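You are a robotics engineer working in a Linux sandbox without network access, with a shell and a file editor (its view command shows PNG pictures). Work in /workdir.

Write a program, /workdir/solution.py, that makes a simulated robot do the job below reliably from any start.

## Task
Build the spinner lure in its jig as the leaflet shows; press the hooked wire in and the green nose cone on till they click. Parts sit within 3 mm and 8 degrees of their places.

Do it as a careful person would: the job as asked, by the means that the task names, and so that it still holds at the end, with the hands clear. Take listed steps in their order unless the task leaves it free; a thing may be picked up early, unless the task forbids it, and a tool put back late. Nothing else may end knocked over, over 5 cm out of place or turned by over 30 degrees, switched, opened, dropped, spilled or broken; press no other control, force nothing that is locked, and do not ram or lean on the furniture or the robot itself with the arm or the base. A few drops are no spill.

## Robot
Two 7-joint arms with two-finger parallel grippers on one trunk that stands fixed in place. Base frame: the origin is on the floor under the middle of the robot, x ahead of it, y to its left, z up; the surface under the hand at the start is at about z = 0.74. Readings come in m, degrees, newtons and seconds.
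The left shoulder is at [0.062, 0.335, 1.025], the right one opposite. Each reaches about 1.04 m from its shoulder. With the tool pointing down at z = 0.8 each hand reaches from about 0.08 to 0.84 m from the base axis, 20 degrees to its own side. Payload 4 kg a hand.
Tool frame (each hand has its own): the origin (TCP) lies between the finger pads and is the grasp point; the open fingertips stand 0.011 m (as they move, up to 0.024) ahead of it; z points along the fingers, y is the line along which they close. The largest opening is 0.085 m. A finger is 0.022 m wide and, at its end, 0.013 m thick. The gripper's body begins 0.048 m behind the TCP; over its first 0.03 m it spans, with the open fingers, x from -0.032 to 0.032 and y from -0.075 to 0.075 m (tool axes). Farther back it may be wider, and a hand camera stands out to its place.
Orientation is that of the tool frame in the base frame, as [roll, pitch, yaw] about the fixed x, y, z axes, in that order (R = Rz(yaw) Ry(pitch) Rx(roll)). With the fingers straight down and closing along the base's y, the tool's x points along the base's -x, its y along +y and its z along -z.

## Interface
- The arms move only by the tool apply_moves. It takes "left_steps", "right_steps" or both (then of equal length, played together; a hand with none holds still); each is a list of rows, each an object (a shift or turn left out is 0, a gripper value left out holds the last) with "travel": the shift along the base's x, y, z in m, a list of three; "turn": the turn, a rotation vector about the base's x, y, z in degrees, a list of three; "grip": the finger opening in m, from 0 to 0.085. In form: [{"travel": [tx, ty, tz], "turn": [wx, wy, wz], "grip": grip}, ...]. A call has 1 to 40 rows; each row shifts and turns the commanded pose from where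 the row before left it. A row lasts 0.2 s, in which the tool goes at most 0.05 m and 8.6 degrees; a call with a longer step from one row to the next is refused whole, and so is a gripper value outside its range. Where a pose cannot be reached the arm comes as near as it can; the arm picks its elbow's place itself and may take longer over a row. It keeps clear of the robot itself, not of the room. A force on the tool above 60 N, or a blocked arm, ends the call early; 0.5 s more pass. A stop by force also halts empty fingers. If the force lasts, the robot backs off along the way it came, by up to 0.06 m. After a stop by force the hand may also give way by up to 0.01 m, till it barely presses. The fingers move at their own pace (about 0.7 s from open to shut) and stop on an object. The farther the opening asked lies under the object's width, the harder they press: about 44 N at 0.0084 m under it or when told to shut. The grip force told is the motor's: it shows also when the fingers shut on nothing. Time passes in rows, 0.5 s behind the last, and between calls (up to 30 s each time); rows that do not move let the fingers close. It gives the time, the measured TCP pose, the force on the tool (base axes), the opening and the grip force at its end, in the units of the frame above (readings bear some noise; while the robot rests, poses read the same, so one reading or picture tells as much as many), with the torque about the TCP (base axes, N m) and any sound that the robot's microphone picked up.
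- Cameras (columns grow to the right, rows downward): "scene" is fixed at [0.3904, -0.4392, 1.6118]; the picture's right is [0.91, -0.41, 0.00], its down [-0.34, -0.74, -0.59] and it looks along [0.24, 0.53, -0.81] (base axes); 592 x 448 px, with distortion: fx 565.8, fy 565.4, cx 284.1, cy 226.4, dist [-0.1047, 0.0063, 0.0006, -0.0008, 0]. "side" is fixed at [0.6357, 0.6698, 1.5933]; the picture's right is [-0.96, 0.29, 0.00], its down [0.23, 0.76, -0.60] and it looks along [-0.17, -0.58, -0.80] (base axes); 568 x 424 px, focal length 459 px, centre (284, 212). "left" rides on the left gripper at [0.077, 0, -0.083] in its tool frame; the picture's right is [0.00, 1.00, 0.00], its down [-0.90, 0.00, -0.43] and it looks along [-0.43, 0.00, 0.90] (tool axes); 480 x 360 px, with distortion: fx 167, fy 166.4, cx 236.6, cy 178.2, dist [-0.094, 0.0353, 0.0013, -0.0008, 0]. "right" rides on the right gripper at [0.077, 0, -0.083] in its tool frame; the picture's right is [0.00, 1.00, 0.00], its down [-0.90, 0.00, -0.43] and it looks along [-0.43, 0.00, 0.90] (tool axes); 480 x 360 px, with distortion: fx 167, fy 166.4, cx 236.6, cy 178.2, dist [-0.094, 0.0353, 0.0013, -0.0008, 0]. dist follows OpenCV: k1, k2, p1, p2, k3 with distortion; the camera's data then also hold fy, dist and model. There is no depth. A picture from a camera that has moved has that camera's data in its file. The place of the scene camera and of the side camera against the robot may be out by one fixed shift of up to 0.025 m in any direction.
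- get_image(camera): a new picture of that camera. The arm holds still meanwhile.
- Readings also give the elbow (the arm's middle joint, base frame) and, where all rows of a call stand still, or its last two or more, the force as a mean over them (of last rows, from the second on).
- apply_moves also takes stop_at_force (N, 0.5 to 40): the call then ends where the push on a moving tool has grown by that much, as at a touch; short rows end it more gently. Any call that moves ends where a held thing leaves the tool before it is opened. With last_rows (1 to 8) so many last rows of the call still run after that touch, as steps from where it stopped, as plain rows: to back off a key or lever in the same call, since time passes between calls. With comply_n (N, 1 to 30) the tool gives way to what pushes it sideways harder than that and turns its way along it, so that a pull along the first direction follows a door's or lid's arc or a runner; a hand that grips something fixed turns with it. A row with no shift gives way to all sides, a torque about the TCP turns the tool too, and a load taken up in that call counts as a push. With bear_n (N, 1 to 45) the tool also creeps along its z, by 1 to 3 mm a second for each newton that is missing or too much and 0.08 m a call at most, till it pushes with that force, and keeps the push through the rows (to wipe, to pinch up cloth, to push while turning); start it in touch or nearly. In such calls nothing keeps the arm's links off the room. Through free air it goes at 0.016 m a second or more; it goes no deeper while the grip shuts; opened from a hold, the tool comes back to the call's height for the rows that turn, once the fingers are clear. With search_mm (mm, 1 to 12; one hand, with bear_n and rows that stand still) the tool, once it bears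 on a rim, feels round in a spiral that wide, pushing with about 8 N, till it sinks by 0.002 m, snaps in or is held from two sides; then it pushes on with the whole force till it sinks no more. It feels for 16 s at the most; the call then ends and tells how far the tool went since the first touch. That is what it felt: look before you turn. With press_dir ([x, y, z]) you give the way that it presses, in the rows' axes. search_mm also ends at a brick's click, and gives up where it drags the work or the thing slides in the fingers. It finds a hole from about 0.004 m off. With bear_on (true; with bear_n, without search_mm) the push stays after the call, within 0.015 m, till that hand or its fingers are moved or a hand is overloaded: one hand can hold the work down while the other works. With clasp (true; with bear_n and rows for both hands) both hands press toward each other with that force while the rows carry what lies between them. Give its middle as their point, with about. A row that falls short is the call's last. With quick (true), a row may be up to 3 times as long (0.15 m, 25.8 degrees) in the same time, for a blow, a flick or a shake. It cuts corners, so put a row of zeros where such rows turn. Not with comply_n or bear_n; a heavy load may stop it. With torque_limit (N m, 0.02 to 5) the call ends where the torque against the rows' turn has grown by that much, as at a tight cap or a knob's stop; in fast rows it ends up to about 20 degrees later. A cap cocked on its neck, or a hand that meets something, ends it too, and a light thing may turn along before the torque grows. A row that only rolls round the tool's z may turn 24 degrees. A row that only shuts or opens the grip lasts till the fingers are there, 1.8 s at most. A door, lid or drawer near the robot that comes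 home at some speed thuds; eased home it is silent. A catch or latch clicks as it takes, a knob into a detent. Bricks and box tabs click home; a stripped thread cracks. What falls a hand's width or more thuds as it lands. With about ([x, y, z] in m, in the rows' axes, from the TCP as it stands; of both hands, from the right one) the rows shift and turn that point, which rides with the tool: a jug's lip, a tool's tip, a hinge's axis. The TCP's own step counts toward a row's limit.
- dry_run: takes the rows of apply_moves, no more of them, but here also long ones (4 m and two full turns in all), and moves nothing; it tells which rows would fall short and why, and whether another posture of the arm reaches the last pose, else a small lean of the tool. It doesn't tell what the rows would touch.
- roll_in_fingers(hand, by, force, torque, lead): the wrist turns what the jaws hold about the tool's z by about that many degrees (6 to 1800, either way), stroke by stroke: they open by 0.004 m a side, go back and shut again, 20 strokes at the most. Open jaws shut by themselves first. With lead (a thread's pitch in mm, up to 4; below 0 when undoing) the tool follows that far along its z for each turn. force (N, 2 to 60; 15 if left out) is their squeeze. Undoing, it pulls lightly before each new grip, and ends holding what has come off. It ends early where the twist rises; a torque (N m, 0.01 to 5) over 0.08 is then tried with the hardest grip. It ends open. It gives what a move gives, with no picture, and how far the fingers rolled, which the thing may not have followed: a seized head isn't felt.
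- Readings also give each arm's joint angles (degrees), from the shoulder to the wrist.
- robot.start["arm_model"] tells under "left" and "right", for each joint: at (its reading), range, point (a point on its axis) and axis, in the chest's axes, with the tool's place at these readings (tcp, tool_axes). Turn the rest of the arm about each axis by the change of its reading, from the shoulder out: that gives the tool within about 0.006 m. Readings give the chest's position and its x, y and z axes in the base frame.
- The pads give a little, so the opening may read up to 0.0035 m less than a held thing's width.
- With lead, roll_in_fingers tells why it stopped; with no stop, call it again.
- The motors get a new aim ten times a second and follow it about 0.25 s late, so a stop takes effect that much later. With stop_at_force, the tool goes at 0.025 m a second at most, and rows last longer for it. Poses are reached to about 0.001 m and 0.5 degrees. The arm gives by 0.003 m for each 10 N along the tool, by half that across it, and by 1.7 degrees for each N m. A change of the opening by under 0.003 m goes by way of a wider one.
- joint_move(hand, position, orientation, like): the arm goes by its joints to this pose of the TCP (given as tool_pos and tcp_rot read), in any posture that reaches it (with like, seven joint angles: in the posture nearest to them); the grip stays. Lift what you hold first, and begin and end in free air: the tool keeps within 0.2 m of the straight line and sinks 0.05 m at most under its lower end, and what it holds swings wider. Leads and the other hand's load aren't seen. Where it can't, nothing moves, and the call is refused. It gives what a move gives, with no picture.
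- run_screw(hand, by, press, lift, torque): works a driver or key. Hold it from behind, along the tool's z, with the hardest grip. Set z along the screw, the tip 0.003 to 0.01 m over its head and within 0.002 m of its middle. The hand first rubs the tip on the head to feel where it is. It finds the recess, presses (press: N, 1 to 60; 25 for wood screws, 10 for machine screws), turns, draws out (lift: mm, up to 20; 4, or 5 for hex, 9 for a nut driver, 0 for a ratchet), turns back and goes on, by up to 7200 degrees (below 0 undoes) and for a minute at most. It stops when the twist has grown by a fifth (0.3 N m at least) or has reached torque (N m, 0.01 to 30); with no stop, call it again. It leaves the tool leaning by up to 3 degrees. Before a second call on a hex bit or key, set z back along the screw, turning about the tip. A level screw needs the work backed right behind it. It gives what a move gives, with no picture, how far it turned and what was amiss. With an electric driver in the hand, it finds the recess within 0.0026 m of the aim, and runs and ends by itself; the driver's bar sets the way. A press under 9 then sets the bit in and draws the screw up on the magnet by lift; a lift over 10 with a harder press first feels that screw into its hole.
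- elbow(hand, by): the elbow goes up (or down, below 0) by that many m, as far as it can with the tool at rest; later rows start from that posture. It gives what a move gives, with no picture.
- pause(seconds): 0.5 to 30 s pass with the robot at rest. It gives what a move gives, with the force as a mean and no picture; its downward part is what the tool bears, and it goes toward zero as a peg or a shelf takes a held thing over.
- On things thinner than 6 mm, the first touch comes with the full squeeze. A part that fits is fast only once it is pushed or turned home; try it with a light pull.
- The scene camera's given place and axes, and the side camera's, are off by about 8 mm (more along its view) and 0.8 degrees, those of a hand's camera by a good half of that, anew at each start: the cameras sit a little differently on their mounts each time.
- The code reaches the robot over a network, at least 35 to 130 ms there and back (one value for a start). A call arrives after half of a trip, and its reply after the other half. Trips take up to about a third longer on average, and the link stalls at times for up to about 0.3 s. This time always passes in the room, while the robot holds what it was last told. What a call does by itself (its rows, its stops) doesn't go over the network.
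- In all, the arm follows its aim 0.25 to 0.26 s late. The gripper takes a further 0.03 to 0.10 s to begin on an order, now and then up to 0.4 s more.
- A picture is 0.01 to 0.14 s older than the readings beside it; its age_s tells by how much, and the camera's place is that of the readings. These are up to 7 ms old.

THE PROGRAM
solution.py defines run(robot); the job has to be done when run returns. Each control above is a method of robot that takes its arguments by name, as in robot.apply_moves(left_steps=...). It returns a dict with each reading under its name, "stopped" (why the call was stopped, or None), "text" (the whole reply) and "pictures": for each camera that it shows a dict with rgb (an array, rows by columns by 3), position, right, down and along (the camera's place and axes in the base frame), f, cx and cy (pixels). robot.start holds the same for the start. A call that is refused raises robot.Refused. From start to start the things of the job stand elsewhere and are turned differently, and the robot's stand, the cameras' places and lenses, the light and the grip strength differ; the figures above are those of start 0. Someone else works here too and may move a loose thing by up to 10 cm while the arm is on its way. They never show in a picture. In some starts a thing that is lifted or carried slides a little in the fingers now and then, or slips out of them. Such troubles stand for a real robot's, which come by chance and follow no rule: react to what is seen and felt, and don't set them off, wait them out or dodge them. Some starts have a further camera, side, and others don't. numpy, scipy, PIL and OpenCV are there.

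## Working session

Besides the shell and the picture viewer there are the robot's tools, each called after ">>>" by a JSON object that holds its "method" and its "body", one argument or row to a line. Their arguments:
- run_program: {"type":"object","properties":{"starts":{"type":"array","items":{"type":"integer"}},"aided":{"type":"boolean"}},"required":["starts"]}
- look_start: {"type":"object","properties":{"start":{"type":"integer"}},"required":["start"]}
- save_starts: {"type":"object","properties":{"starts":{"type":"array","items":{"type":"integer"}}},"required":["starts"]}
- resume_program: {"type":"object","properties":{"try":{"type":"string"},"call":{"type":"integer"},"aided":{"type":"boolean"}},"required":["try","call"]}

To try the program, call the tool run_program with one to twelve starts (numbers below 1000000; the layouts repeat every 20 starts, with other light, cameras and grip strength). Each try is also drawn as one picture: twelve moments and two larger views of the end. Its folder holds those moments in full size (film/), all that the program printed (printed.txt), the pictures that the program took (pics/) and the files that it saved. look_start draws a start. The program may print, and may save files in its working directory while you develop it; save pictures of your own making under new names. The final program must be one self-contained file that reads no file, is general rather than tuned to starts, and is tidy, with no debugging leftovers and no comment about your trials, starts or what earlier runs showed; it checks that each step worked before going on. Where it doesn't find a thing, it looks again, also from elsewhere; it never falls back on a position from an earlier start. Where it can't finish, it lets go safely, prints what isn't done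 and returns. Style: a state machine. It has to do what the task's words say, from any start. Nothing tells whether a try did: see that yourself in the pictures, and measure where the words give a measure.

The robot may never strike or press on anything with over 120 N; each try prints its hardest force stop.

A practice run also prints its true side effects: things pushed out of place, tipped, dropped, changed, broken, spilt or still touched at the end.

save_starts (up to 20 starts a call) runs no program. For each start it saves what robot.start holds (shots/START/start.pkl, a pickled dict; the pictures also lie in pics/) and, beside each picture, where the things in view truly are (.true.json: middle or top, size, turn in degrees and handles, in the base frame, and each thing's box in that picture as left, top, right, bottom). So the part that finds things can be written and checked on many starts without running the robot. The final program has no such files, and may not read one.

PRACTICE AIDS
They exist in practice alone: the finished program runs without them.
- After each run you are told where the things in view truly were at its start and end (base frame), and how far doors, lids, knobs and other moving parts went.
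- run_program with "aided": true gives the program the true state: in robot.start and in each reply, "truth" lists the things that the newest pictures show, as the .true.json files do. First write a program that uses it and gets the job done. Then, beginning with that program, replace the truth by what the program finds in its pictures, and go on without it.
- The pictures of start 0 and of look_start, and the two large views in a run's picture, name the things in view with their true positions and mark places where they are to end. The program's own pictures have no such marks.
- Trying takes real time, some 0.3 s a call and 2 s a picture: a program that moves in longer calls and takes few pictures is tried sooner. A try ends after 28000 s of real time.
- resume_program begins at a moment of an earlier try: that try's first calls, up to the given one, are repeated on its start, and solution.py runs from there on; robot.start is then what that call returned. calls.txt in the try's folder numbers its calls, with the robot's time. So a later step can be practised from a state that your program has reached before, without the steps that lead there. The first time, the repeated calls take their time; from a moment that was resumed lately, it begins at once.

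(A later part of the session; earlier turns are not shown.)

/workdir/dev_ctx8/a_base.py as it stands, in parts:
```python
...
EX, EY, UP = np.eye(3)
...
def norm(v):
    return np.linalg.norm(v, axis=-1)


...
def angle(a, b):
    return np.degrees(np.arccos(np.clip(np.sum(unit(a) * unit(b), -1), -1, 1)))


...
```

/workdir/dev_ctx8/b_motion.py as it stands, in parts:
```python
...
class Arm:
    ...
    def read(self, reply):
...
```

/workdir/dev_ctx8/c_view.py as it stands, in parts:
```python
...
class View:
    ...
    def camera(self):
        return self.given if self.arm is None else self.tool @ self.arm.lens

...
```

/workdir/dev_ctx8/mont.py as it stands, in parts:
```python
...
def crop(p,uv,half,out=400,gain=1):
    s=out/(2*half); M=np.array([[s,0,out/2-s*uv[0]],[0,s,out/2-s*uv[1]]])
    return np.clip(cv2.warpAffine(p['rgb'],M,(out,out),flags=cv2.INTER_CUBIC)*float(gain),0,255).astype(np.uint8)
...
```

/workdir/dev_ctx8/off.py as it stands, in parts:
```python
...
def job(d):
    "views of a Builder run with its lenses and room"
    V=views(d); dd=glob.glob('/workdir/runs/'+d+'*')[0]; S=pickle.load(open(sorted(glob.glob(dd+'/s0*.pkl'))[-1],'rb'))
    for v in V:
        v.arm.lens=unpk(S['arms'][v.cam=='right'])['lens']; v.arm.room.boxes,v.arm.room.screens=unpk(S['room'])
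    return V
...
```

```bash
cd /workdir/dev; cat f_parts.py l_things.py; cat off.py
```

```text
# ------------------------------------------------------------ the round parts
# A part's frame has the origin at half its height and z along its bore, toward its top.

def sphere_directions(count):
    z = np.linspace(1, -1, count)
    around = 2.399963 * np.arange(count)
    return np.column_stack([np.sqrt(1 - z * z) * np.cos(around), np.sqrt(1 - z * z) * np.sin(around), z])


AXES = sphere_directions(700)
NUDGES = np.vstack([sphere_directions(30) * size for size in (0.3, 0.65, 1)])


def touching_planes(view, part, near):
    """Planes through the camera that touch the part's outline: normals, offsets and pixels to the metre."""
    if not view.sees(near[None], 0, solid=False)[0]:
        return None
    patches, scale = view.map(part.patches), view.scale(near)
    rays = np.array([level(a)[:2] for a in range(0, 360, 6)])
    inside = np.round(view.project(near) + np.vstack([rays * r * part.reach * scale for r in (0.2, 0.5, 0.8)]))
    counts = np.bincount(sample(patches, inside).astype(int))[1:]
    if counts.sum() < 15:
        return None
    patch = (patches == counts.argmax() + 1).astype(np.uint8)
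    hull = cv2.convexHull(cv2.findNonZero(patch))
    cv2.fillConvexPoly(patch, hull, 1)
    middle = np.argwhere(patch).mean(0)[::-1]
    steps = np.arange(0, 2.5 * part.reach * scale, 0.25)
    length = 0.25 * sample(patch.astype(np.float32), middle + steps[:, None] * rays[:, None]).sum(1)
    edges, strength = falling_edges(blur(view.map(part.tinted), 0.7), middle + (length[:, None] + 0.4) * rays, rays, 2)
    length = ndimage.gaussian_filter1d(ndimage.median_filter(norm(edges - middle), 5, mode="wrap"), 0.8, mode="wrap")
    edges = middle + length[:, None] * rays
    spots = view.camera.p + view.rays(edges) * norm(near - view.camera.p)
    good = view.sees(spots, 1) & (strength > 0.25 * np.median(strength))
    good = ndimage.minimum_filter1d(good, 3, mode="wrap")
    outward = rays[::2]
    farthest = (outward @ edges.T).argmax(1)
    outward, marks = outward[good[farthest]], edges[farthest[good[farthest]]]
    normals = unit(np.cross(view.rays(marks + outward[:, ::-1] * [-1, 1]), view.rays(marks)))
    return normals, normals @ view.camera.p, np.full(len(normals), scale)


def brightness(rgb):
    return rgb.max(-1)


def bore_evidence(view, part, middles, axes):
    """How plainly a picture shows the bore's mouth where each pose has it: dark or, seen through, without colour."""
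    facing = np.sum(axes * unit(view.camera.p - middles), 1)
    mouths = view.project(middles + axes * (np.sign(facing) * (part.half - 0.002))[:, None])
    ring = np.array([level(a)[:2] for a in range(0, 360, 45)]) * view.scale(middles[0])

    def contrast(image):
        typical = np.percentile(sample(image, view.project(middles[0]) + np.vstack([ring * 0.003, ring * 0.005])), 60)
        values = np.clip(sample(image, mouths[:, None] + np.vstack([ring * 0.001, ring * 0.004])) / max(typical + 1, 1), 0, 1)
        return np.clip(np.sort(values[:, 8:])[:, 1:5].mean(1) - values[:, :8].mean(1), 0, 1)

    seen_through = contrast(view.map(part.tinted)) * (np.abs(facing) > 0.96) * part.bored_through
    plain = np.maximum(contrast(view.map(brightness)), seen_through)
    return (plain - 0.08) * np.clip(np.abs(facing) * 4 - 1.4, 0, 1) * ((facing < 0) | part.bored_through)


def fit_round(views, part, guess, slack, unlikely=None):
    """A round part's pose from its outlines and bore, and the share of the outlines that agrees.

    slack is how far the guess may be off along its axes, and unlikely gives a cost for directions
    of the bore other than the guess's. Without it the part may lie any way, and upright is likeliest.
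    """
    found = [(view, touching_planes(view, part, guess.p)) for view in views]
    found = [(view, planes) for view, planes in found if planes is not None and len(planes[0]) >= 8]
    if not found:
        return guess, 0.0
    normals, offsets, scales = (np.concatenate(a) for a in zip(*(planes for _, planes in found)))
    J = np.column_stack([normals * scales[:, None], np.ones(len(scales))])
    prior = np.zeros((4, 4))
    prior[:3, :3], prior[3, 3] = guess.R @ np.diag(1 / np.square(slack * np.ones(3))) @ guess.R.T, 10

    def judged(axes):
        wanted = (offsets - normals @ guess.p - part.extent(axes @ normals.T)) * scales
        trust = np.ones_like(wanted)
        for width in (2.0, 0.8, 0.5, 0.5):
            weighted = trust[:, :, None] * J
            x = np.linalg.solve(weighted.transpose(0, 2, 1) @ J + prior, (wanted[:, None] @ weighted)[:, 0, :, None])[..., 0]
            error = wanted - x @ J.T
            trust = 1 / (1 + (error / width) ** 2)
        middles = guess.p + x[:, :3]
        cost = 0.25 * np.sum(np.log1p((error / 0.5) ** 2), 1) + np.sum(x @ prior * x, 1)
        cost -= 15 * sum(np.minimum(view.scale(guess.p) / 1000, 1.5) ** 2 * bore_evidence(view, part, middles, axes)
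                         for view, _ in found)
        cost += unlikely(axes) if unlikely else 6 * (axes[:, 2] < -0.5)
        return cost, middles, np.mean(np.abs(error) < 0.7, 1)

    likeliest = guess.z if unlikely else UP
    axes = np.vstack([guess.z, AXES[AXES @ likeliest > (-0.05 if unlikely or part.reversible else -2)]])
    for spread in (0.08, 0.025, 0):
        cost, middles, shares = judged(axes)
        best = cost.argmin()
        axes = unit(axes[best] + spread * np.vstack([np.zeros(3), NUDGES]))
    pose, share = Pose(middles[best], swing(guess.z, axes[0]) @ guess.R), shares[best]
    plain, middles, shares = judged(likeliest[None])
    if plain[0] < cost[best] + 2.5 or angle(pose.z, likeliest) < 12:
        pose, share = Pose(middles[0], swing(guess.z, likeliest) @ guess.R), shares[0]
    return pose, share * len(found) / max(len(found), sum(view.sees(pose.p[None], 8)[0] for view in views))


def find_round(views, part, ground):
    """The places, with scores, where a round part shows. The likeliest comes first."""
    grid = ground.grid(0.015)
    spots = blur(mosaic(views, part.coloured, grid), 3)
    found = [fit_round(views, part, Pose(grid[row, column]), 0.015)
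             for row, column in summits(spots, 8, 4) if spots[row, column] > 0.1]
    return ground.ranked([(pose, share) for pose, share in found if share and 0.003 < pose.p[2] - ground.table_z < 0.035])


def pale_on_green(rgb):
    return rgb[..., 0] / (rgb[..., 1] + 10)


def fit_eye(views, pose, half):
    """A cone's pose with x in the plane of its eye, from the pictures that look along the cone."""
    above = [view for view in views if angle(view.camera.p - pose.p, pose.z) < 28 and view.sees(pose.p[None], 0)[0]]
    if not above:
        return pose
    ring = np.array([0.003 * bearing(0, slant) + (half + 0.003) * UP for slant in np.linspace(-90, 90, 9)])
    points, weights = np.vstack([ring, ring + 0.002 * EY, ring - 0.002 * EY]), np.repeat([1, -0.5, -0.5], len(ring))
    places = pose.out(level_grid((-0.0012, -0.0012), (0.0013, 0.0013), 0, 0.0003).reshape(-1, 3))

    def score(axes):
        spots = placed(points, places, axes[None])
        return sum(view.scale(pose.p) ** 3 * sample(view.map(pale_on_green), view.project(spots)) @ weights
                   for view in above).max()

    turns = [pose.R @ turn(UP, heading) for heading in range(-90, 90)]
    return Pose(pose.p, turns[ndimage.gaussian_filter1d([score(axes) for axes in turns], 8, mode="wrap").argmax()])


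# ------------------------------------------------------------ the lure's things
# Each can be found in pictures, fitted near a guess (lying or held), and grasped.


class Wire:
    name, balls = "hooked wire", WIRE_BALLS

    def find(self, views, ground):
        return next((pose for pose, score in find_wire(views, ground) if score > 0.22), None)

    def inspect(self, arm, guess, ground):
        """Close pictures of the thing where it lies."""
        points = guess.out([[0.005, 0, 0.02], [0, 0, WIRE_TIP], [BEND, 0, WIRE_FOOT], [2 * BEND, 0, 0]])
        crosswise = [heading_of(guess.z) + side + off for off in (0, -25, 25, -45, 45) for side in (90, -90)]
        return (arm.look_at(points, (0.17, 0.2), crosswise, (-38, -26), (15, 28))
                + arm.look_at(points, (0.16, 0.2), ALL_ROUND, (5, 15)))

    def fit(self, views, guess, ground):
        """The pose where it lies near a guess, and how plain that is in the pictures: from 1 up it is sure."""
        pose, score = fit_wire(views, guess, 0.003, (2, 2, 8))
        return pose, score / 0.28

    def fit_held(self, views, guess, tool=None):
        """The pose near a close guess. The pads of a tool that holds the wire keep it in their plane."""
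        if tool is None:
            pose, score = fit_wire(views, guess, 0.003, (2, 2, 4))
        else:
            pads, endwise = np.abs(tool.y @ guess.R), abs(tool.z @ guess.z) > 0.7
            pose, score = fit_wire(views, guess, 0.003 - 0.0022 * pads, (*(0.6 + 4 * pads[:2]), 15 if endwise else 0.1),
                                   endwise, guess.into(tool.out(0.012 * UP))[2])
        return pose if score > 0.1 else None

    def gripped(self, held, gap):
        """The pose in the tool frame that the fingers bring the thing to as they shut to a gap."""
        return Pose(held.p * [1, 0, 1], swing(held.z, held.z * [1, 0, 1]) @ held.R)

    def unrest(self, axes):
        """The cost of laying the thing down with these axes."""
        return np.arcsin(np.abs(axes[2])) @ [2, 0, 7]

    def grasps(self, room, pose, others):
        """Grasps from above on the collar or the shaft."""
        hook = balls_at(pose, WIRE_BALLS[WIRE_BALLS[:, 0] > 0.004] - [0, 0, 0, 0.002])
        return [grasp for along in (0.005, 0, 0.022, -0.022, 0.03, 0.04, 0.05, 0.06) for way in (1, -1)
                for grasp in pinch(room, np.vstack([others, hook]), pose.out([0, 0, along]), frame(-UP, way * pose.z),
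                                   2 * (COLLAR_RADIUS if abs(along) < 0.015 else WIRE_RADIUS), pad_spots(0.008),
                                   25 * abs(along))]

    carrying_grasps = grasps


class Part:
    """A part that is threaded on: rings (height, radius) of its shape and its grip height in mm, and its colour."""

    reversible, keyed, bored_through, slipperiness = False, False, True, 8

    def __init__(self, name, rings, grip, tint=None, hues=None):
        self.name, self.tint, self.hues = name, tint, hues
        heights, self.radii = np.array(rings).T * MM
        self.half = heights[-1] / 2
        self.levels, self.grip = heights - self.half, grip * MM - self.half
        self.width = 2 * self.radii.max()
        self.reach = np.hypot(self.levels, self.radii).max()
        self.balls = np.array([[*level(a)[:2] * (r - 0.004), np.clip(z, 0.003 - self.half, self.half - 0.003), 0.004]
                               for z in np.linspace(-self.half, self.half, 5) for a in range(0, 360, 36)
                               for r in [np.interp(z * 0.85, self.levels, self.radii)]])

    def tinted(self, rgb):
        """Above 0 where the picture has this part's colour."""
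        return rgb @ np.array(self.tint, np.float32)

    def coloured(self, rgb):
        smooth = blur(rgb, 0.6)
        hue = (cv2.cvtColor(smooth, cv2.COLOR_RGB2HSV)[..., 0] + 60) % 360 - 60
        return (self.tinted(smooth) > 1.5) & (hue > self.hues[0]) & (hue < self.hues[1])

    def patches(self, rgb):
        mask = cv2.morphologyEx(self.coloured(rgb).astype(np.uint8), cv2.MORPH_CLOSE, np.ones((3, 3)))
        return ndimage.label(ndimage.binary_fill_holes(mask))[0]

    def extent(self, slopes):
        """How far the part reaches along directions whose parts along its bore are given."""
        slopes = np.asarray(slopes)[..., None]
        return (self.levels * slopes + self.radii * np.sqrt(np.clip(1 - slopes ** 2, 0, 1))).max(-1)

    def find(self, views, ground):
        rivals = [part for part in PARTS if part.tint == self.tint == YELLOWISH and part is not self]
        return next((pose for pose, share in find_round(views, self, ground)
                     if share > 0.5 and all(fit_round(views, rival, pose, 0.01)[1] < share for rival in rivals)), None)

    def inspect(self, arm, guess, ground):
        views = arm.look_at(guess.p, (0.14, 0.16, 0.19), ALL_ROUND, (-40, -28), (12, 25))
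        views += arm.look_at(guess.p, (0.14, 0.16, 0.19), ALL_ROUND, (0, 12), (32, 20, 5))
        pose, plain = self.fit(views, guess, ground) if views else (guess, 0)
        if plain > 0.7 and angle(pose.z, UP) > 12:
            ways = (0, 180) if abs(pose.z[2]) < 0.4 else (180 * (pose.z[2] < 0),)
            headings = [heading_of(pose.z) + way + off for off in (0, -30, 30, -60, 60) for way in ways]
            views += arm.look_at(pose.p, (0.14, 0.17), headings, (-42, -28), (12, 25))
        return views

    def fit(self, views, guess, ground):
        pose, share = fit_round(views, self, guess, 0.004)
        return self.resting(pose, ground), share / 0.6

    def resting(self, pose, ground):
        """The pose, set right onto the table or the board where it about stands on one."""
        foot = pose.p[2] - self.half
        error = foot - ground.under(foot)
        return pose.moved(-error * UP) if abs(error) < 0.003 and abs(pose.z[2]) > 0.999 else pose

    def fit_held(self, views, guess, tool=None):
        def unlikely(axes):
            """Between the pads of a tool, a part rolls about the line along which they close."""
            lean = angle(axes, guess.z) / 10
            if tool is None or len(views) < 2:
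                return 12 * (lean / len(views)) ** 2
            return 0.8 * np.log1p(lean ** 2) + ((axes - guess.z) @ tool.y / 0.13) ** 2

        pose, share = fit_round(views, self, guess, np.array([0.003, 0.003, 0.001 * len(views)]), unlikely)
        return pose if share > 0.5 else None

    def fit_seated(self, views, seat):
        return self.fit_held(views, seat)

    def gripped(self, held, gap):
        flip = turn(EX, 180 * (self.reversible and held.z[2] > 0))
        return Pose(held.p - held.out([0, 0, self.grip]) * EY, held.R @ flip)

    def unrest(self, axes):
        lean = angle(axes[:, 2] * (np.sign(axes[2, 2]) if self.reversible else 1), UP)
        return 6 * min(lean / np.degrees(np.arctan2(self.radii[0], self.half)), 1.6) ** 2

    def holds(self, pose):
        """Headings in the part's frame from which the fingers may come, with the width and a cost for each."""
        return [(heading_of(pose.R[2]) + heading, self.width, 0) for heading in range(0, 360, 15)]

    def grasps(self, room, pose, others, tilts=((38, 0), (50, 1), (62, 2))):
        """Grasps from which the part can be threaded: the fingers lean against its bore and end above its foot."""
        grasps = []
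        for end in [pose, pose @ Pose([0, 0, 0], turn(EX, 180))][:1 + self.reversible]:
            for (heading, width, cost), (tilt, more) in itertools.product(self.holds(end), tilts):
                axes = end.R @ leaning(heading, tilt)
                if axes[2, 2] < -0.4 and abs(axes[2, 1]) < 0.4:
                    deepest = min((self.grip + self.half - 0.0012) / bearing(0, tilt).sum(), 0.008)
                    grasps += pinch(room, others, end.out([0, 0, self.grip]), axes, width, pad_spots(deepest, True),
                                    cost + more + 6 * abs(axes[2, 1]))
        return grasps

    def rough_grasps(self, room, pose, others):
        """Grasps that do to carry the part to a better place."""
        grasps, balls = [], balls_at(pose, self.balls)
        for heading in range(0, 360, 10):
            closing = level(heading + 90)
            spread, slope = (balls[:, :3] - pose.p) @ closing, abs(closing @ pose.z)
            low, high = (spread - balls[:, 3]).min(), (spread + balls[:, 3]).max()
            for tilt in (0, 10, -10, 17, -17, 30, -30, 45, -45, 55, 63):
                grasps += pinch(room, others, pose.p + (low + high) / 2 * closing, leaning(heading, tilt), high - low,
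                                ANY_SPOTS, 1 + self.slipperiness * min(slope, 1.3 - slope))
        for grasp in grasps:
            grasp.narrowest = min(grasp.width, self.width, 2 * self.half)
        return grasps

    def carrying_grasps(self, room, pose, others):
        """Grasps from which the part can be stood up, and rough ones."""
        tilts = [(tilt, 0) for tilt in (0, 20, 45, 62, 70, 76, 82, 90, 110)]
        return self.grasps(room, pose, others, tilts) + self.rough_grasps(room, pose, others)


class Bead(Part):
    reversible, slipperiness = True, 2

    def __init__(self, name, diameter, height, tint, hues):
        rings = [(z + height / 2, np.sqrt(diameter ** 2 / 4 - z * z)) for z in np.linspace(-height / 2, height / 2, 11)]
        super().__init__(name, rings, height / 2, tint, hues)


class Cone(Part):
    keyed, bored_through = True, False

    def __init__(self):
        super().__init__("nose cone", [(0, 7.2), (11, 7.3), (15, 6.3), (18, 4.9), (21, 3.0)], 7, GREENISH, (80, 170))
        self.balls = np.vstack([self.balls, [0, 0, self.half + 0.003, 0.003]])

    def fit(self, views, guess, ground):
        pose, plain = super().fit(views, guess, ground)
        return fit_eye(views, pose, self.half), plain

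    def fit_held(self, views, guess, tool=None):
        pose = super().fit_held(views, guess, tool)
        seen = pose and fit_eye(views, pose, self.half)
        return Pose(pose.p, frame(pose.z, pose.x + seen.x)) if pose and angle(pose.x, seen.x) < 6 else seen


class Propeller(Part):
    reversible, keyed = True, True

    def __init__(self):
        super().__init__("propeller", [(0, HUB_RADIUS / MM), (2 * HUB_HALF / MM, HUB_RADIUS / MM)], HUB_HALF / MM)
        self.balls = np.vstack([self.balls, np.column_stack([BLADE_POINTS, np.full(len(BLADE_POINTS), 0.001)])])

    def find(self, views, ground):
        return next((pose for pose, score in find_propeller(views, ground) if score > 0.25), None)

    def fit(self, views, guess, ground):
        starts = [guess @ Pose([0, 0, 0], turn(EX, roll)) for roll in (0, -25, 25, -55, 55, 90)]
        pose, score = max((fit_propeller(views, start) for start in starts), key=lambda result: result[1])
        if score < 0.33:
            found = find_propeller(views, ground.round(guess.p, 0.045))
            pose, score = max([(pose, score), *found], key=lambda result: result[1])
        if angle(pose.z, UP) < 11:
            pose = Pose(pose.p, swing(pose.z, UP) @ pose.R)
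        return self.resting(pose, ground), score / 0.33

    def fit_held(self, views, guess, tool=None):
        pose, score = fit_propeller(views, guess, np.array([0.002, 0.001, 0.0007]), 3, 3)
        bore = guess.z if min(angle(pose.z, guess.z), angle(pose.z, -guess.z)) < 18 else pose.z
        above = [view for view in views if angle(view.camera.p - pose.p, bore) < 35 and view.sees(pose.p[None], 0)[0]]
        blades = fit_propeller(above, pose, 0.0007, 2, 2)[0].x if 0 < len(above) < len(views) else pose.x
        return Pose(pose.p, frame(bore, blades)) if score > 0.2 else None

    def fit_seated(self, views, seat):
        """On the wire it may have spun to any heading."""
        pose, _ = max((fit_propeller(views, seat @ Pose([0, 0, 0], turn(UP, heading)), 0.001, 3, 1)
                       for heading in range(-90, 90, 15)), key=lambda result: result[1])
        return self.fit_held(views, Pose(seat.p, frame(seat.z, pose.x)))

    def gripped(self, held, gap):
        if gap > HUB_RADIUS:
            return super().gripped(held, gap) if abs(held.p[0]) < 0.013 else held
        side = -np.sign(held.p @ held.x)
        middle, face = held.out([side * BLADE_MIDDLE, 0, 0]), held.R @ turn(EX, side * BLADE_PITCH) @ UP
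        return Pose(middle * [1, 0, 1], swing(face, np.sign(face[1]) * EY)) @ Pose(held.p - middle, held.R)

    def holds(self, pose):
        return [(0, self.width, 0), (180, self.width, 0), (90, 2 * BLADE_TIP, 5), (270, 2 * BLADE_TIP, 5)]

    def rough_grasps(self, room, pose, others):
        """Grasps across a blade, the steeper the better. The fingers may turn it till it lies flat between them."""
        grasps = []
        for side, way, out, lean in itertools.product((-1, 1), (0, 180), (0, 0.007), (0, -14, 14)):
            chord, axes = pose.R @ turn(EX, side * BLADE_PITCH) @ EY, leaning(heading_of(pose.x) + way, 0) @ turn(EX, lean)
            point, flat = pose.out([side * (BLADE_MIDDLE + out), 0, 0]) + 0.002 * chord[2] * chord, abs(chord @ axes[:, 1])
            grasps += pinch(room, others, point, axes, 0.001 + (0.016 - 0.004 * abs(chord[2])) * flat,
                            pad_spots(0.0045), 2 * flat + 80 * out + abs(lean) / 14)
        for grasp in grasps:
            grasp.narrowest = 0.0008
        return grasps

    def guiding_grasps(self, pose):
        """Loose grasps that bring a blade of the threaded propeller to where this pose has it."""
        return [Grasp(Pose(pose.p - 0.026 * level(inward) - 0.007 * UP - tip_reach(0.015) * axes[:, 2], axes), 0.052, 0.015, cost)
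                for inward in heading_of(pose.x) + np.array([0, 180]) for way, tilt, cost in ((0, 15, 0), (180, -15, 0), (0, 28, 1))
                for axes in [leaning(inward + way, tilt)]]


REDDISH, YELLOWISH, GREENISH = (0.8, -1.25, 0), (0.2, 0.27, -1), (-0.85, 1, -0.4)
WIRE, PROPELLER, CONE = Wire(), Propeller(), Cone()
PARTS = [
    Part("orange skirt", [(0, 13.2), (3, 13.2), (10, 11.8), (18, 9.6), (26, 7.2)], 7, REDDISH, (12, 31)),
    Part("brass body", [(0, 7.6), (4, 8.9), (9, 9.4), (15, 9.1), (22, 7.9), (28, 6.0)], 11, YELLOWISH, (29, 65)),
    Bead("red bead", 18, 15, REDDISH, (-25, 12)),
    PROPELLER,
    Bead("yellow bead", 16, 13, YELLOWISH, (33, 65)),
    CONE,
]


import pickle,glob,os,sys,time; sys.path.insert(0,"/workdir/dev")
from mont import mont
import mont as M
for f in sorted(glob.glob('/workdir/dev/[a-w]_*.py'))+['/workdir/dev/xdev.py']: exec(compile(open(f).read(),f,'exec'))
class FakeArm:
    def __init__(s,side): s.side=side; s.lens=LENS; s.other=s; s.oth=None; s.room=Room(.74)
    def shape(s): return s.oth
def read_pose(r,o): return Pose(r[o+'_tool_pos'],Rotation.from_euler('xyz',r[o+'_tcp_rot'],degrees=True).as_matrix())
def views(d,idx=None,arms=None):
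    d=glob.glob('/workdir/runs/'+d+'*')[0]
    arms=arms or {s:FakeArm(s) for s in ('left','right')}; out=[]
    fs=sorted(glob.glob(d+'/p[0-9]*.pkl'))
    for i,f in enumerate(fs):
        if idx is not None and i not in idx: continue
        p=pickle.load(open(f,'rb')); a=arms.get(p['cam'])
        if a is not None:
            r=p['read']; a.pose=Pose(r[a.side+'_tool_pos'],Rotation.from_euler('xyz',r[a.side+'_tcp_rot'],degrees=True).as_matrix()); a.gap=r[a.side+'_finger_gap']
            o='left' if a.side=='right' else 'right'; hb=hand_balls(r[o+'_finger_gap']); mi,ha=finger_boxes(r[o+'_finger_gap']); a.oth=(balls_at(read_pose(r,o),hb[4:]),[(read_pose(r,o)@Pose(m),ha+.0012) for m in mi])
        v=View(p,a); v.tag=p['tag']; v.truth=p['truth']; v.cam=p['cam']; v.read=p['read']; v.i=i; v.age=p.get('age_s'); out.append(v)
    return out
def crop(v,P,half,out=300,gain=None,pts=(),img=None):
    "half in metres round P"
    uv=v.project(np.array(P,float)); hp=half*v.focal[0]/max(v.camera.into(np.array(P,float))[2],0.02)
    s=out/(2*hp); A=np.array([[s,0,out/2-s*uv[0]],[0,s,out/2-s*uv[1]]])
    im=cv2.warpAffine(v.rgb if img is None else img,A,(out,out),flags=cv2.INTER_CUBIC)
    if gain is None: gain=150/max(np.percentile(v.rgb.max(-1),70),30)
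    im=np.ascontiguousarray(np.clip(im*gain,0,255).astype(np.uint8))
    if im.ndim==2: im=np.dstack([im]*3).copy()
    for k,Q in enumerate(pts):
        Q=np.atleast_2d(Q); q=v.project(Q) if Q.shape[1]==3 else Q
        for a in q*s+A[:,2]:
            if np.all(np.abs(a)<1e4): cv2.circle(im,(int(a[0]*16),int(a[1]*16)),12,[(255,0,255),(0,255,255),(0,255,0),(255,255,0)][k%4],-1,cv2.LINE_AA,4)
    return im
def data(d):
    "views of a run, with lenses calibrated on the board (cached)"
    V=views(d); p=glob.glob('/workdir/runs/'+d+'*')[0]+'/lens.pkl'
    if os.path.exists(p): C=pickle.load(open(p,'rb'))
    else:
        C={}; t=V[-1].truth['lure parts board']
        for s in ('left','right'):
            W=[v for v in V if v.cam==s and v.tag in('start','rcal','survey')]
            top,mad=calibrate(W[0].arm,W,Pose([*t['centre'][:2],.749],turn(UP,t['yaw']+90)))
            C[s]=(W[0].arm.lens.p,W[0].arm.lens.R); print(d,s,'mad %.3f'%mad)
        pickle.dump(C,open(p,'wb'))
    for v in V:
        if v.arm:
            v.arm.lens=Pose(*C[v.cam])
            if 'lure leaflet' in V[-1].truth and not v.arm.room.screens: leaflet_box(v.arm.room,'leaflet',truth_leaflet(V[-1].truth))
    return V
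RUNS=[os.path.basename(d) for d in sorted(glob.glob('/workdir/runs/007*'))]
import json
def shot(n):
    s=pickle.load(open('/workdir/shots/%d/start.pkl'%n,'rb')); T={}
    for f in glob.glob('/workdir/shots/%d/pics/*.true.json'%n):
        for t in json.load(open(f))['things']: T[t['name']]=t
    class Rb: start=s
    room=Room(.74); L,R=Arm(Rb,'left',room),Arm(Rb,'right',room); L.other,R.other=R,L
    L.view,R.view=View(s['pictures']['left'],L),View(s['pictures']['right'],R)
    return s,T,room,L,R
exec(open('/workdir/dev/xjob.py').read())
def job(d):
    "views of a Builder run with its lenses and room"
    V=views(d); dd=glob.glob('/workdir/runs/'+d+'*')[0]; S=pickle.load(open(sorted(glob.glob(dd+'/s0*.pkl'))[-1],'rb'))
    for v in V:
        v.arm.lens=unpk(S['arms'][v.cam=='right'])['lens']; v.arm.room.boxes,v.arm.room.screens=unpk(S['room'])
    return V
def snap(d,c): return pickle.load(open(glob.glob('/workdir/runs/'+d+'*')[0]+'/s%04d.pkl'%c,'rb'))
class FakeRobot:
    class Refused(Exception): pass
    def __init__(s,start): s.start=start; s.r=dict(start); s.r['stopped']=None; s.moves=[]
    def joint_move(s,hand,position,like,orientation):
        print('   jm',hand,np.round(position,3),np.round(like)); s.r=dict(s.r); s.r[hand+'_tool_pos']=position; s.r[hand+'_tcp_rot']=orientation; s.r[hand+'_joint angles']=like; return s.r
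    def apply_moves(s,**k): print('   rows',k); return s.r
    def get_image(s,camera): return s.start
def builder(d,c,read=None):
    "a Builder at snapshot c of a run, with the arms at the readings given"
    dd=glob.glob('/workdir/runs/'+d+'*')[0]; s=pickle.load(open(dd+'/start.pkl','rb')); S=snap(d,c)
    if read is None and 'read' in S: read=S['read']
    b=Builder(FakeRobot({**s,**(read or {})})); b.__dict__.update(unpk(S['b'])); b.room.boxes,b.room.screens=unpk(S['room'])
    if b.ground: b.ground.jig,b.ground.doubts=b.jig,b.doubts
    for a,A in zip(b.arms,S['arms']):
        a.__dict__.update(unpk(A)); g=a.gap; a.gap=WIDEST; a.open_view=View(s['pictures'][a.side],a); a.gap=g
    return b,S['truth']
```

```bash
cd /workdir/runs; tail -n 22 028_start97/log.txt | cut -c1-200; ls 029_start97 | head -20; ls 029_start97/pics | tail -12; grep -h -A1 "skew.*true" 029_start*/log.txt | grep "^  skew"
```

```text
  TRUE [0.51, -0.302, 0.913] -167.0 0 jig [0.51, -0.315] -90.0
next_thing:yellow bead c465 p90 t829 cpu80
locate:nose cone c466 p90 t832 cpu80
  at [-0.2 -0.1 -0.5] tilt 0/0 yaw 0 pick
pick:nose cone c472 p92 t842 cpu82
  grasp l cost 0.1 open 31/15 head -112 tilt 38 [-5.3  0.  17.3]
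  gap 15.0 [0.2 0.9 0.2]
thread:nose cone c484 p93 t857 cpu83
  shaft 3 [0.6 0.8 0. ] dir 0.3 tilt 0.0 roll 0
  load(3) [-0.9 -1.9  0.9] tilt 0/0 yaw -1 moved [ 1.7  0.8 -0.1] [-1. -0.  1.] gap 15.0
    felt [ 509.8 -303.8  933.3] [-0.6 -0.8  0.1] ('stopped in row 1 (left hand): it sank and bears again, or is held from two sides; the commanded pose is now th', None)
press_cone:nose cone c503 p96 t883 cpu84
    l  snap short 8.5 F [-1.5  1.8  9.9] load [ 509.9 -304.1  932.1] 
  pressed True [ 509.9 -304.   932. ] 22.6
check:nose cone c517 p96 t896 cpu84
  seated [-0.3 -0.4  0.3] tilt 0/0 yaw -25 skew -9.0 true -74.0 [ 1.1 -0.8  1.8]
check_blades:nose cone c519 p98 t896 cpu84
  seated [ 0.7 -0.4  0.6] yaw -1 tilt 0/0 skew 0.1 true -89.0 [1.2 0.2 0.6]
  TRUE [0.51, -0.302, 0.935] -74.0 0 jig [0.51, -0.315] -90.0
next_thing:nose cone c523 p100 t900 cpu86
finish: c524 p100 t905 cpu86
END t911 calls 525 pics 100 {'get_image': (100, 60), 'joint_move': (183, 278), 'apply_moves': (242, 244)}
calls.txt
film
film.png
log.txt
p000.pkl
p001.pkl
p002.pkl
p003.pkl
p004.pkl
p005.pkl
p006.pkl
p007.pkl
p008.pkl
p009.pkl
p010.pkl
p011.pkl
p012.pkl
p013.pkl
p014.pkl
p015.pkl
440_right.json
440_right.png
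441_left.json
441_left.png
444_left.json
444_left.png
445_right.json
445_right.png
459_left.json
459_left.png
460_right.json
460_right.png
  skew -0.1 true -88.0 -88.0
  skew 9.3 true 100.0 -90.0
  skew 9.3 true 100.0 -90.0
  skew -0.1 true -89.0 -90.0
  skew -1.9 true 91.0 -90.0
  skew 1.9 true -89.0 -90.0
  skew -0.1 true 90.0 -90.0
  skew -0.9 true -91.0 -90.0
  skew -0.7 true -89.0 -90.0
  skew 14.8 true -89.0 -89.0
  skew 14.8 true -89.0 -89.0
```

```bash
cd /workdir/dev; cat mont.py; cat > /tmp/a.py <<'E'
exec(open('/workdir/dev/off.py').read())
ims=[]
for d in ('029_start97','028_start97','029_start102','029_start92','029_start105'):
    V=job(d)
    for v in V:
        if 'nose cone' in v.tag and v.cam=='left' and 'nose cone' in v.truth:
            t=v.truth['nose cone']; P=np.array(t['centre'])
            an=angle(v.camera.p-P,UP)
            if an<30 and norm(v.camera.p-P)<0.2:
                im=crop(v,P+.011*UP,.013,220); cv2.putText(im,'%s %d %s %.0f'%(d[-3:],v.i,v.tag[:6],an),(2,12),0,.45,(255,255,255)); ims.append(im)
n=6
while len(ims)%n: ims.append(np.zeros_like(ims[0]))
cv2.imwrite('/tmp/a.png',np.vstack([np.hstack(ims[i:i+n]) for i in range(0,len(ims),n)])[...,::-1])
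E
python3 /tmp/a.py
```

```text
import sys,pickle,cv2,numpy as np
def mont(ims,cols,out):
    h=max(i.shape[0] for i in ims); w=max(i.shape[1] for i in ims)
    rows=-(-len(ims)//cols); M=np.zeros((rows*h,cols*w,3),np.uint8)
    for k,i in enumerate(ims): M[k//cols*h:k//cols*h+i.shape[0],k%cols*w:k%cols*w+i.shape[1]]=i
    cv2.imwrite(out,M[:,:,::-1])
def project(p,P):
    P=np.atleast_2d(P)-p['position']; z=P@p['along']; x=P@p['right']/z; y=P@p['down']/z
    k1,k2,p1,p2,k3=p.get('dist',np.zeros(5)); r=x*x+y*y; g=1+r*(k1+r*(k2+r*k3))
    return np.stack([p['f']*(x*g+2*p1*x*y+p2*(r+2*x*x))+p['cx'],p.get('fy',p['f'])*(y*g+p1*(r+2*y*y)+2*p2*x*y)+p['cy']],-1)
def crop(p,uv,half,out=400,gain=1):
    s=out/(2*half); M=np.array([[s,0,out/2-s*uv[0]],[0,s,out/2-s*uv[1]]])
    return np.clip(cv2.warpAffine(p['rgb'],M,(out,out),flags=cv2.INTER_CUBIC)*float(gain),0,255).astype(np.uint8)
def load(d,i): return pickle.load(open(f'{d}/p{i:03d}.pkl','rb'))
```

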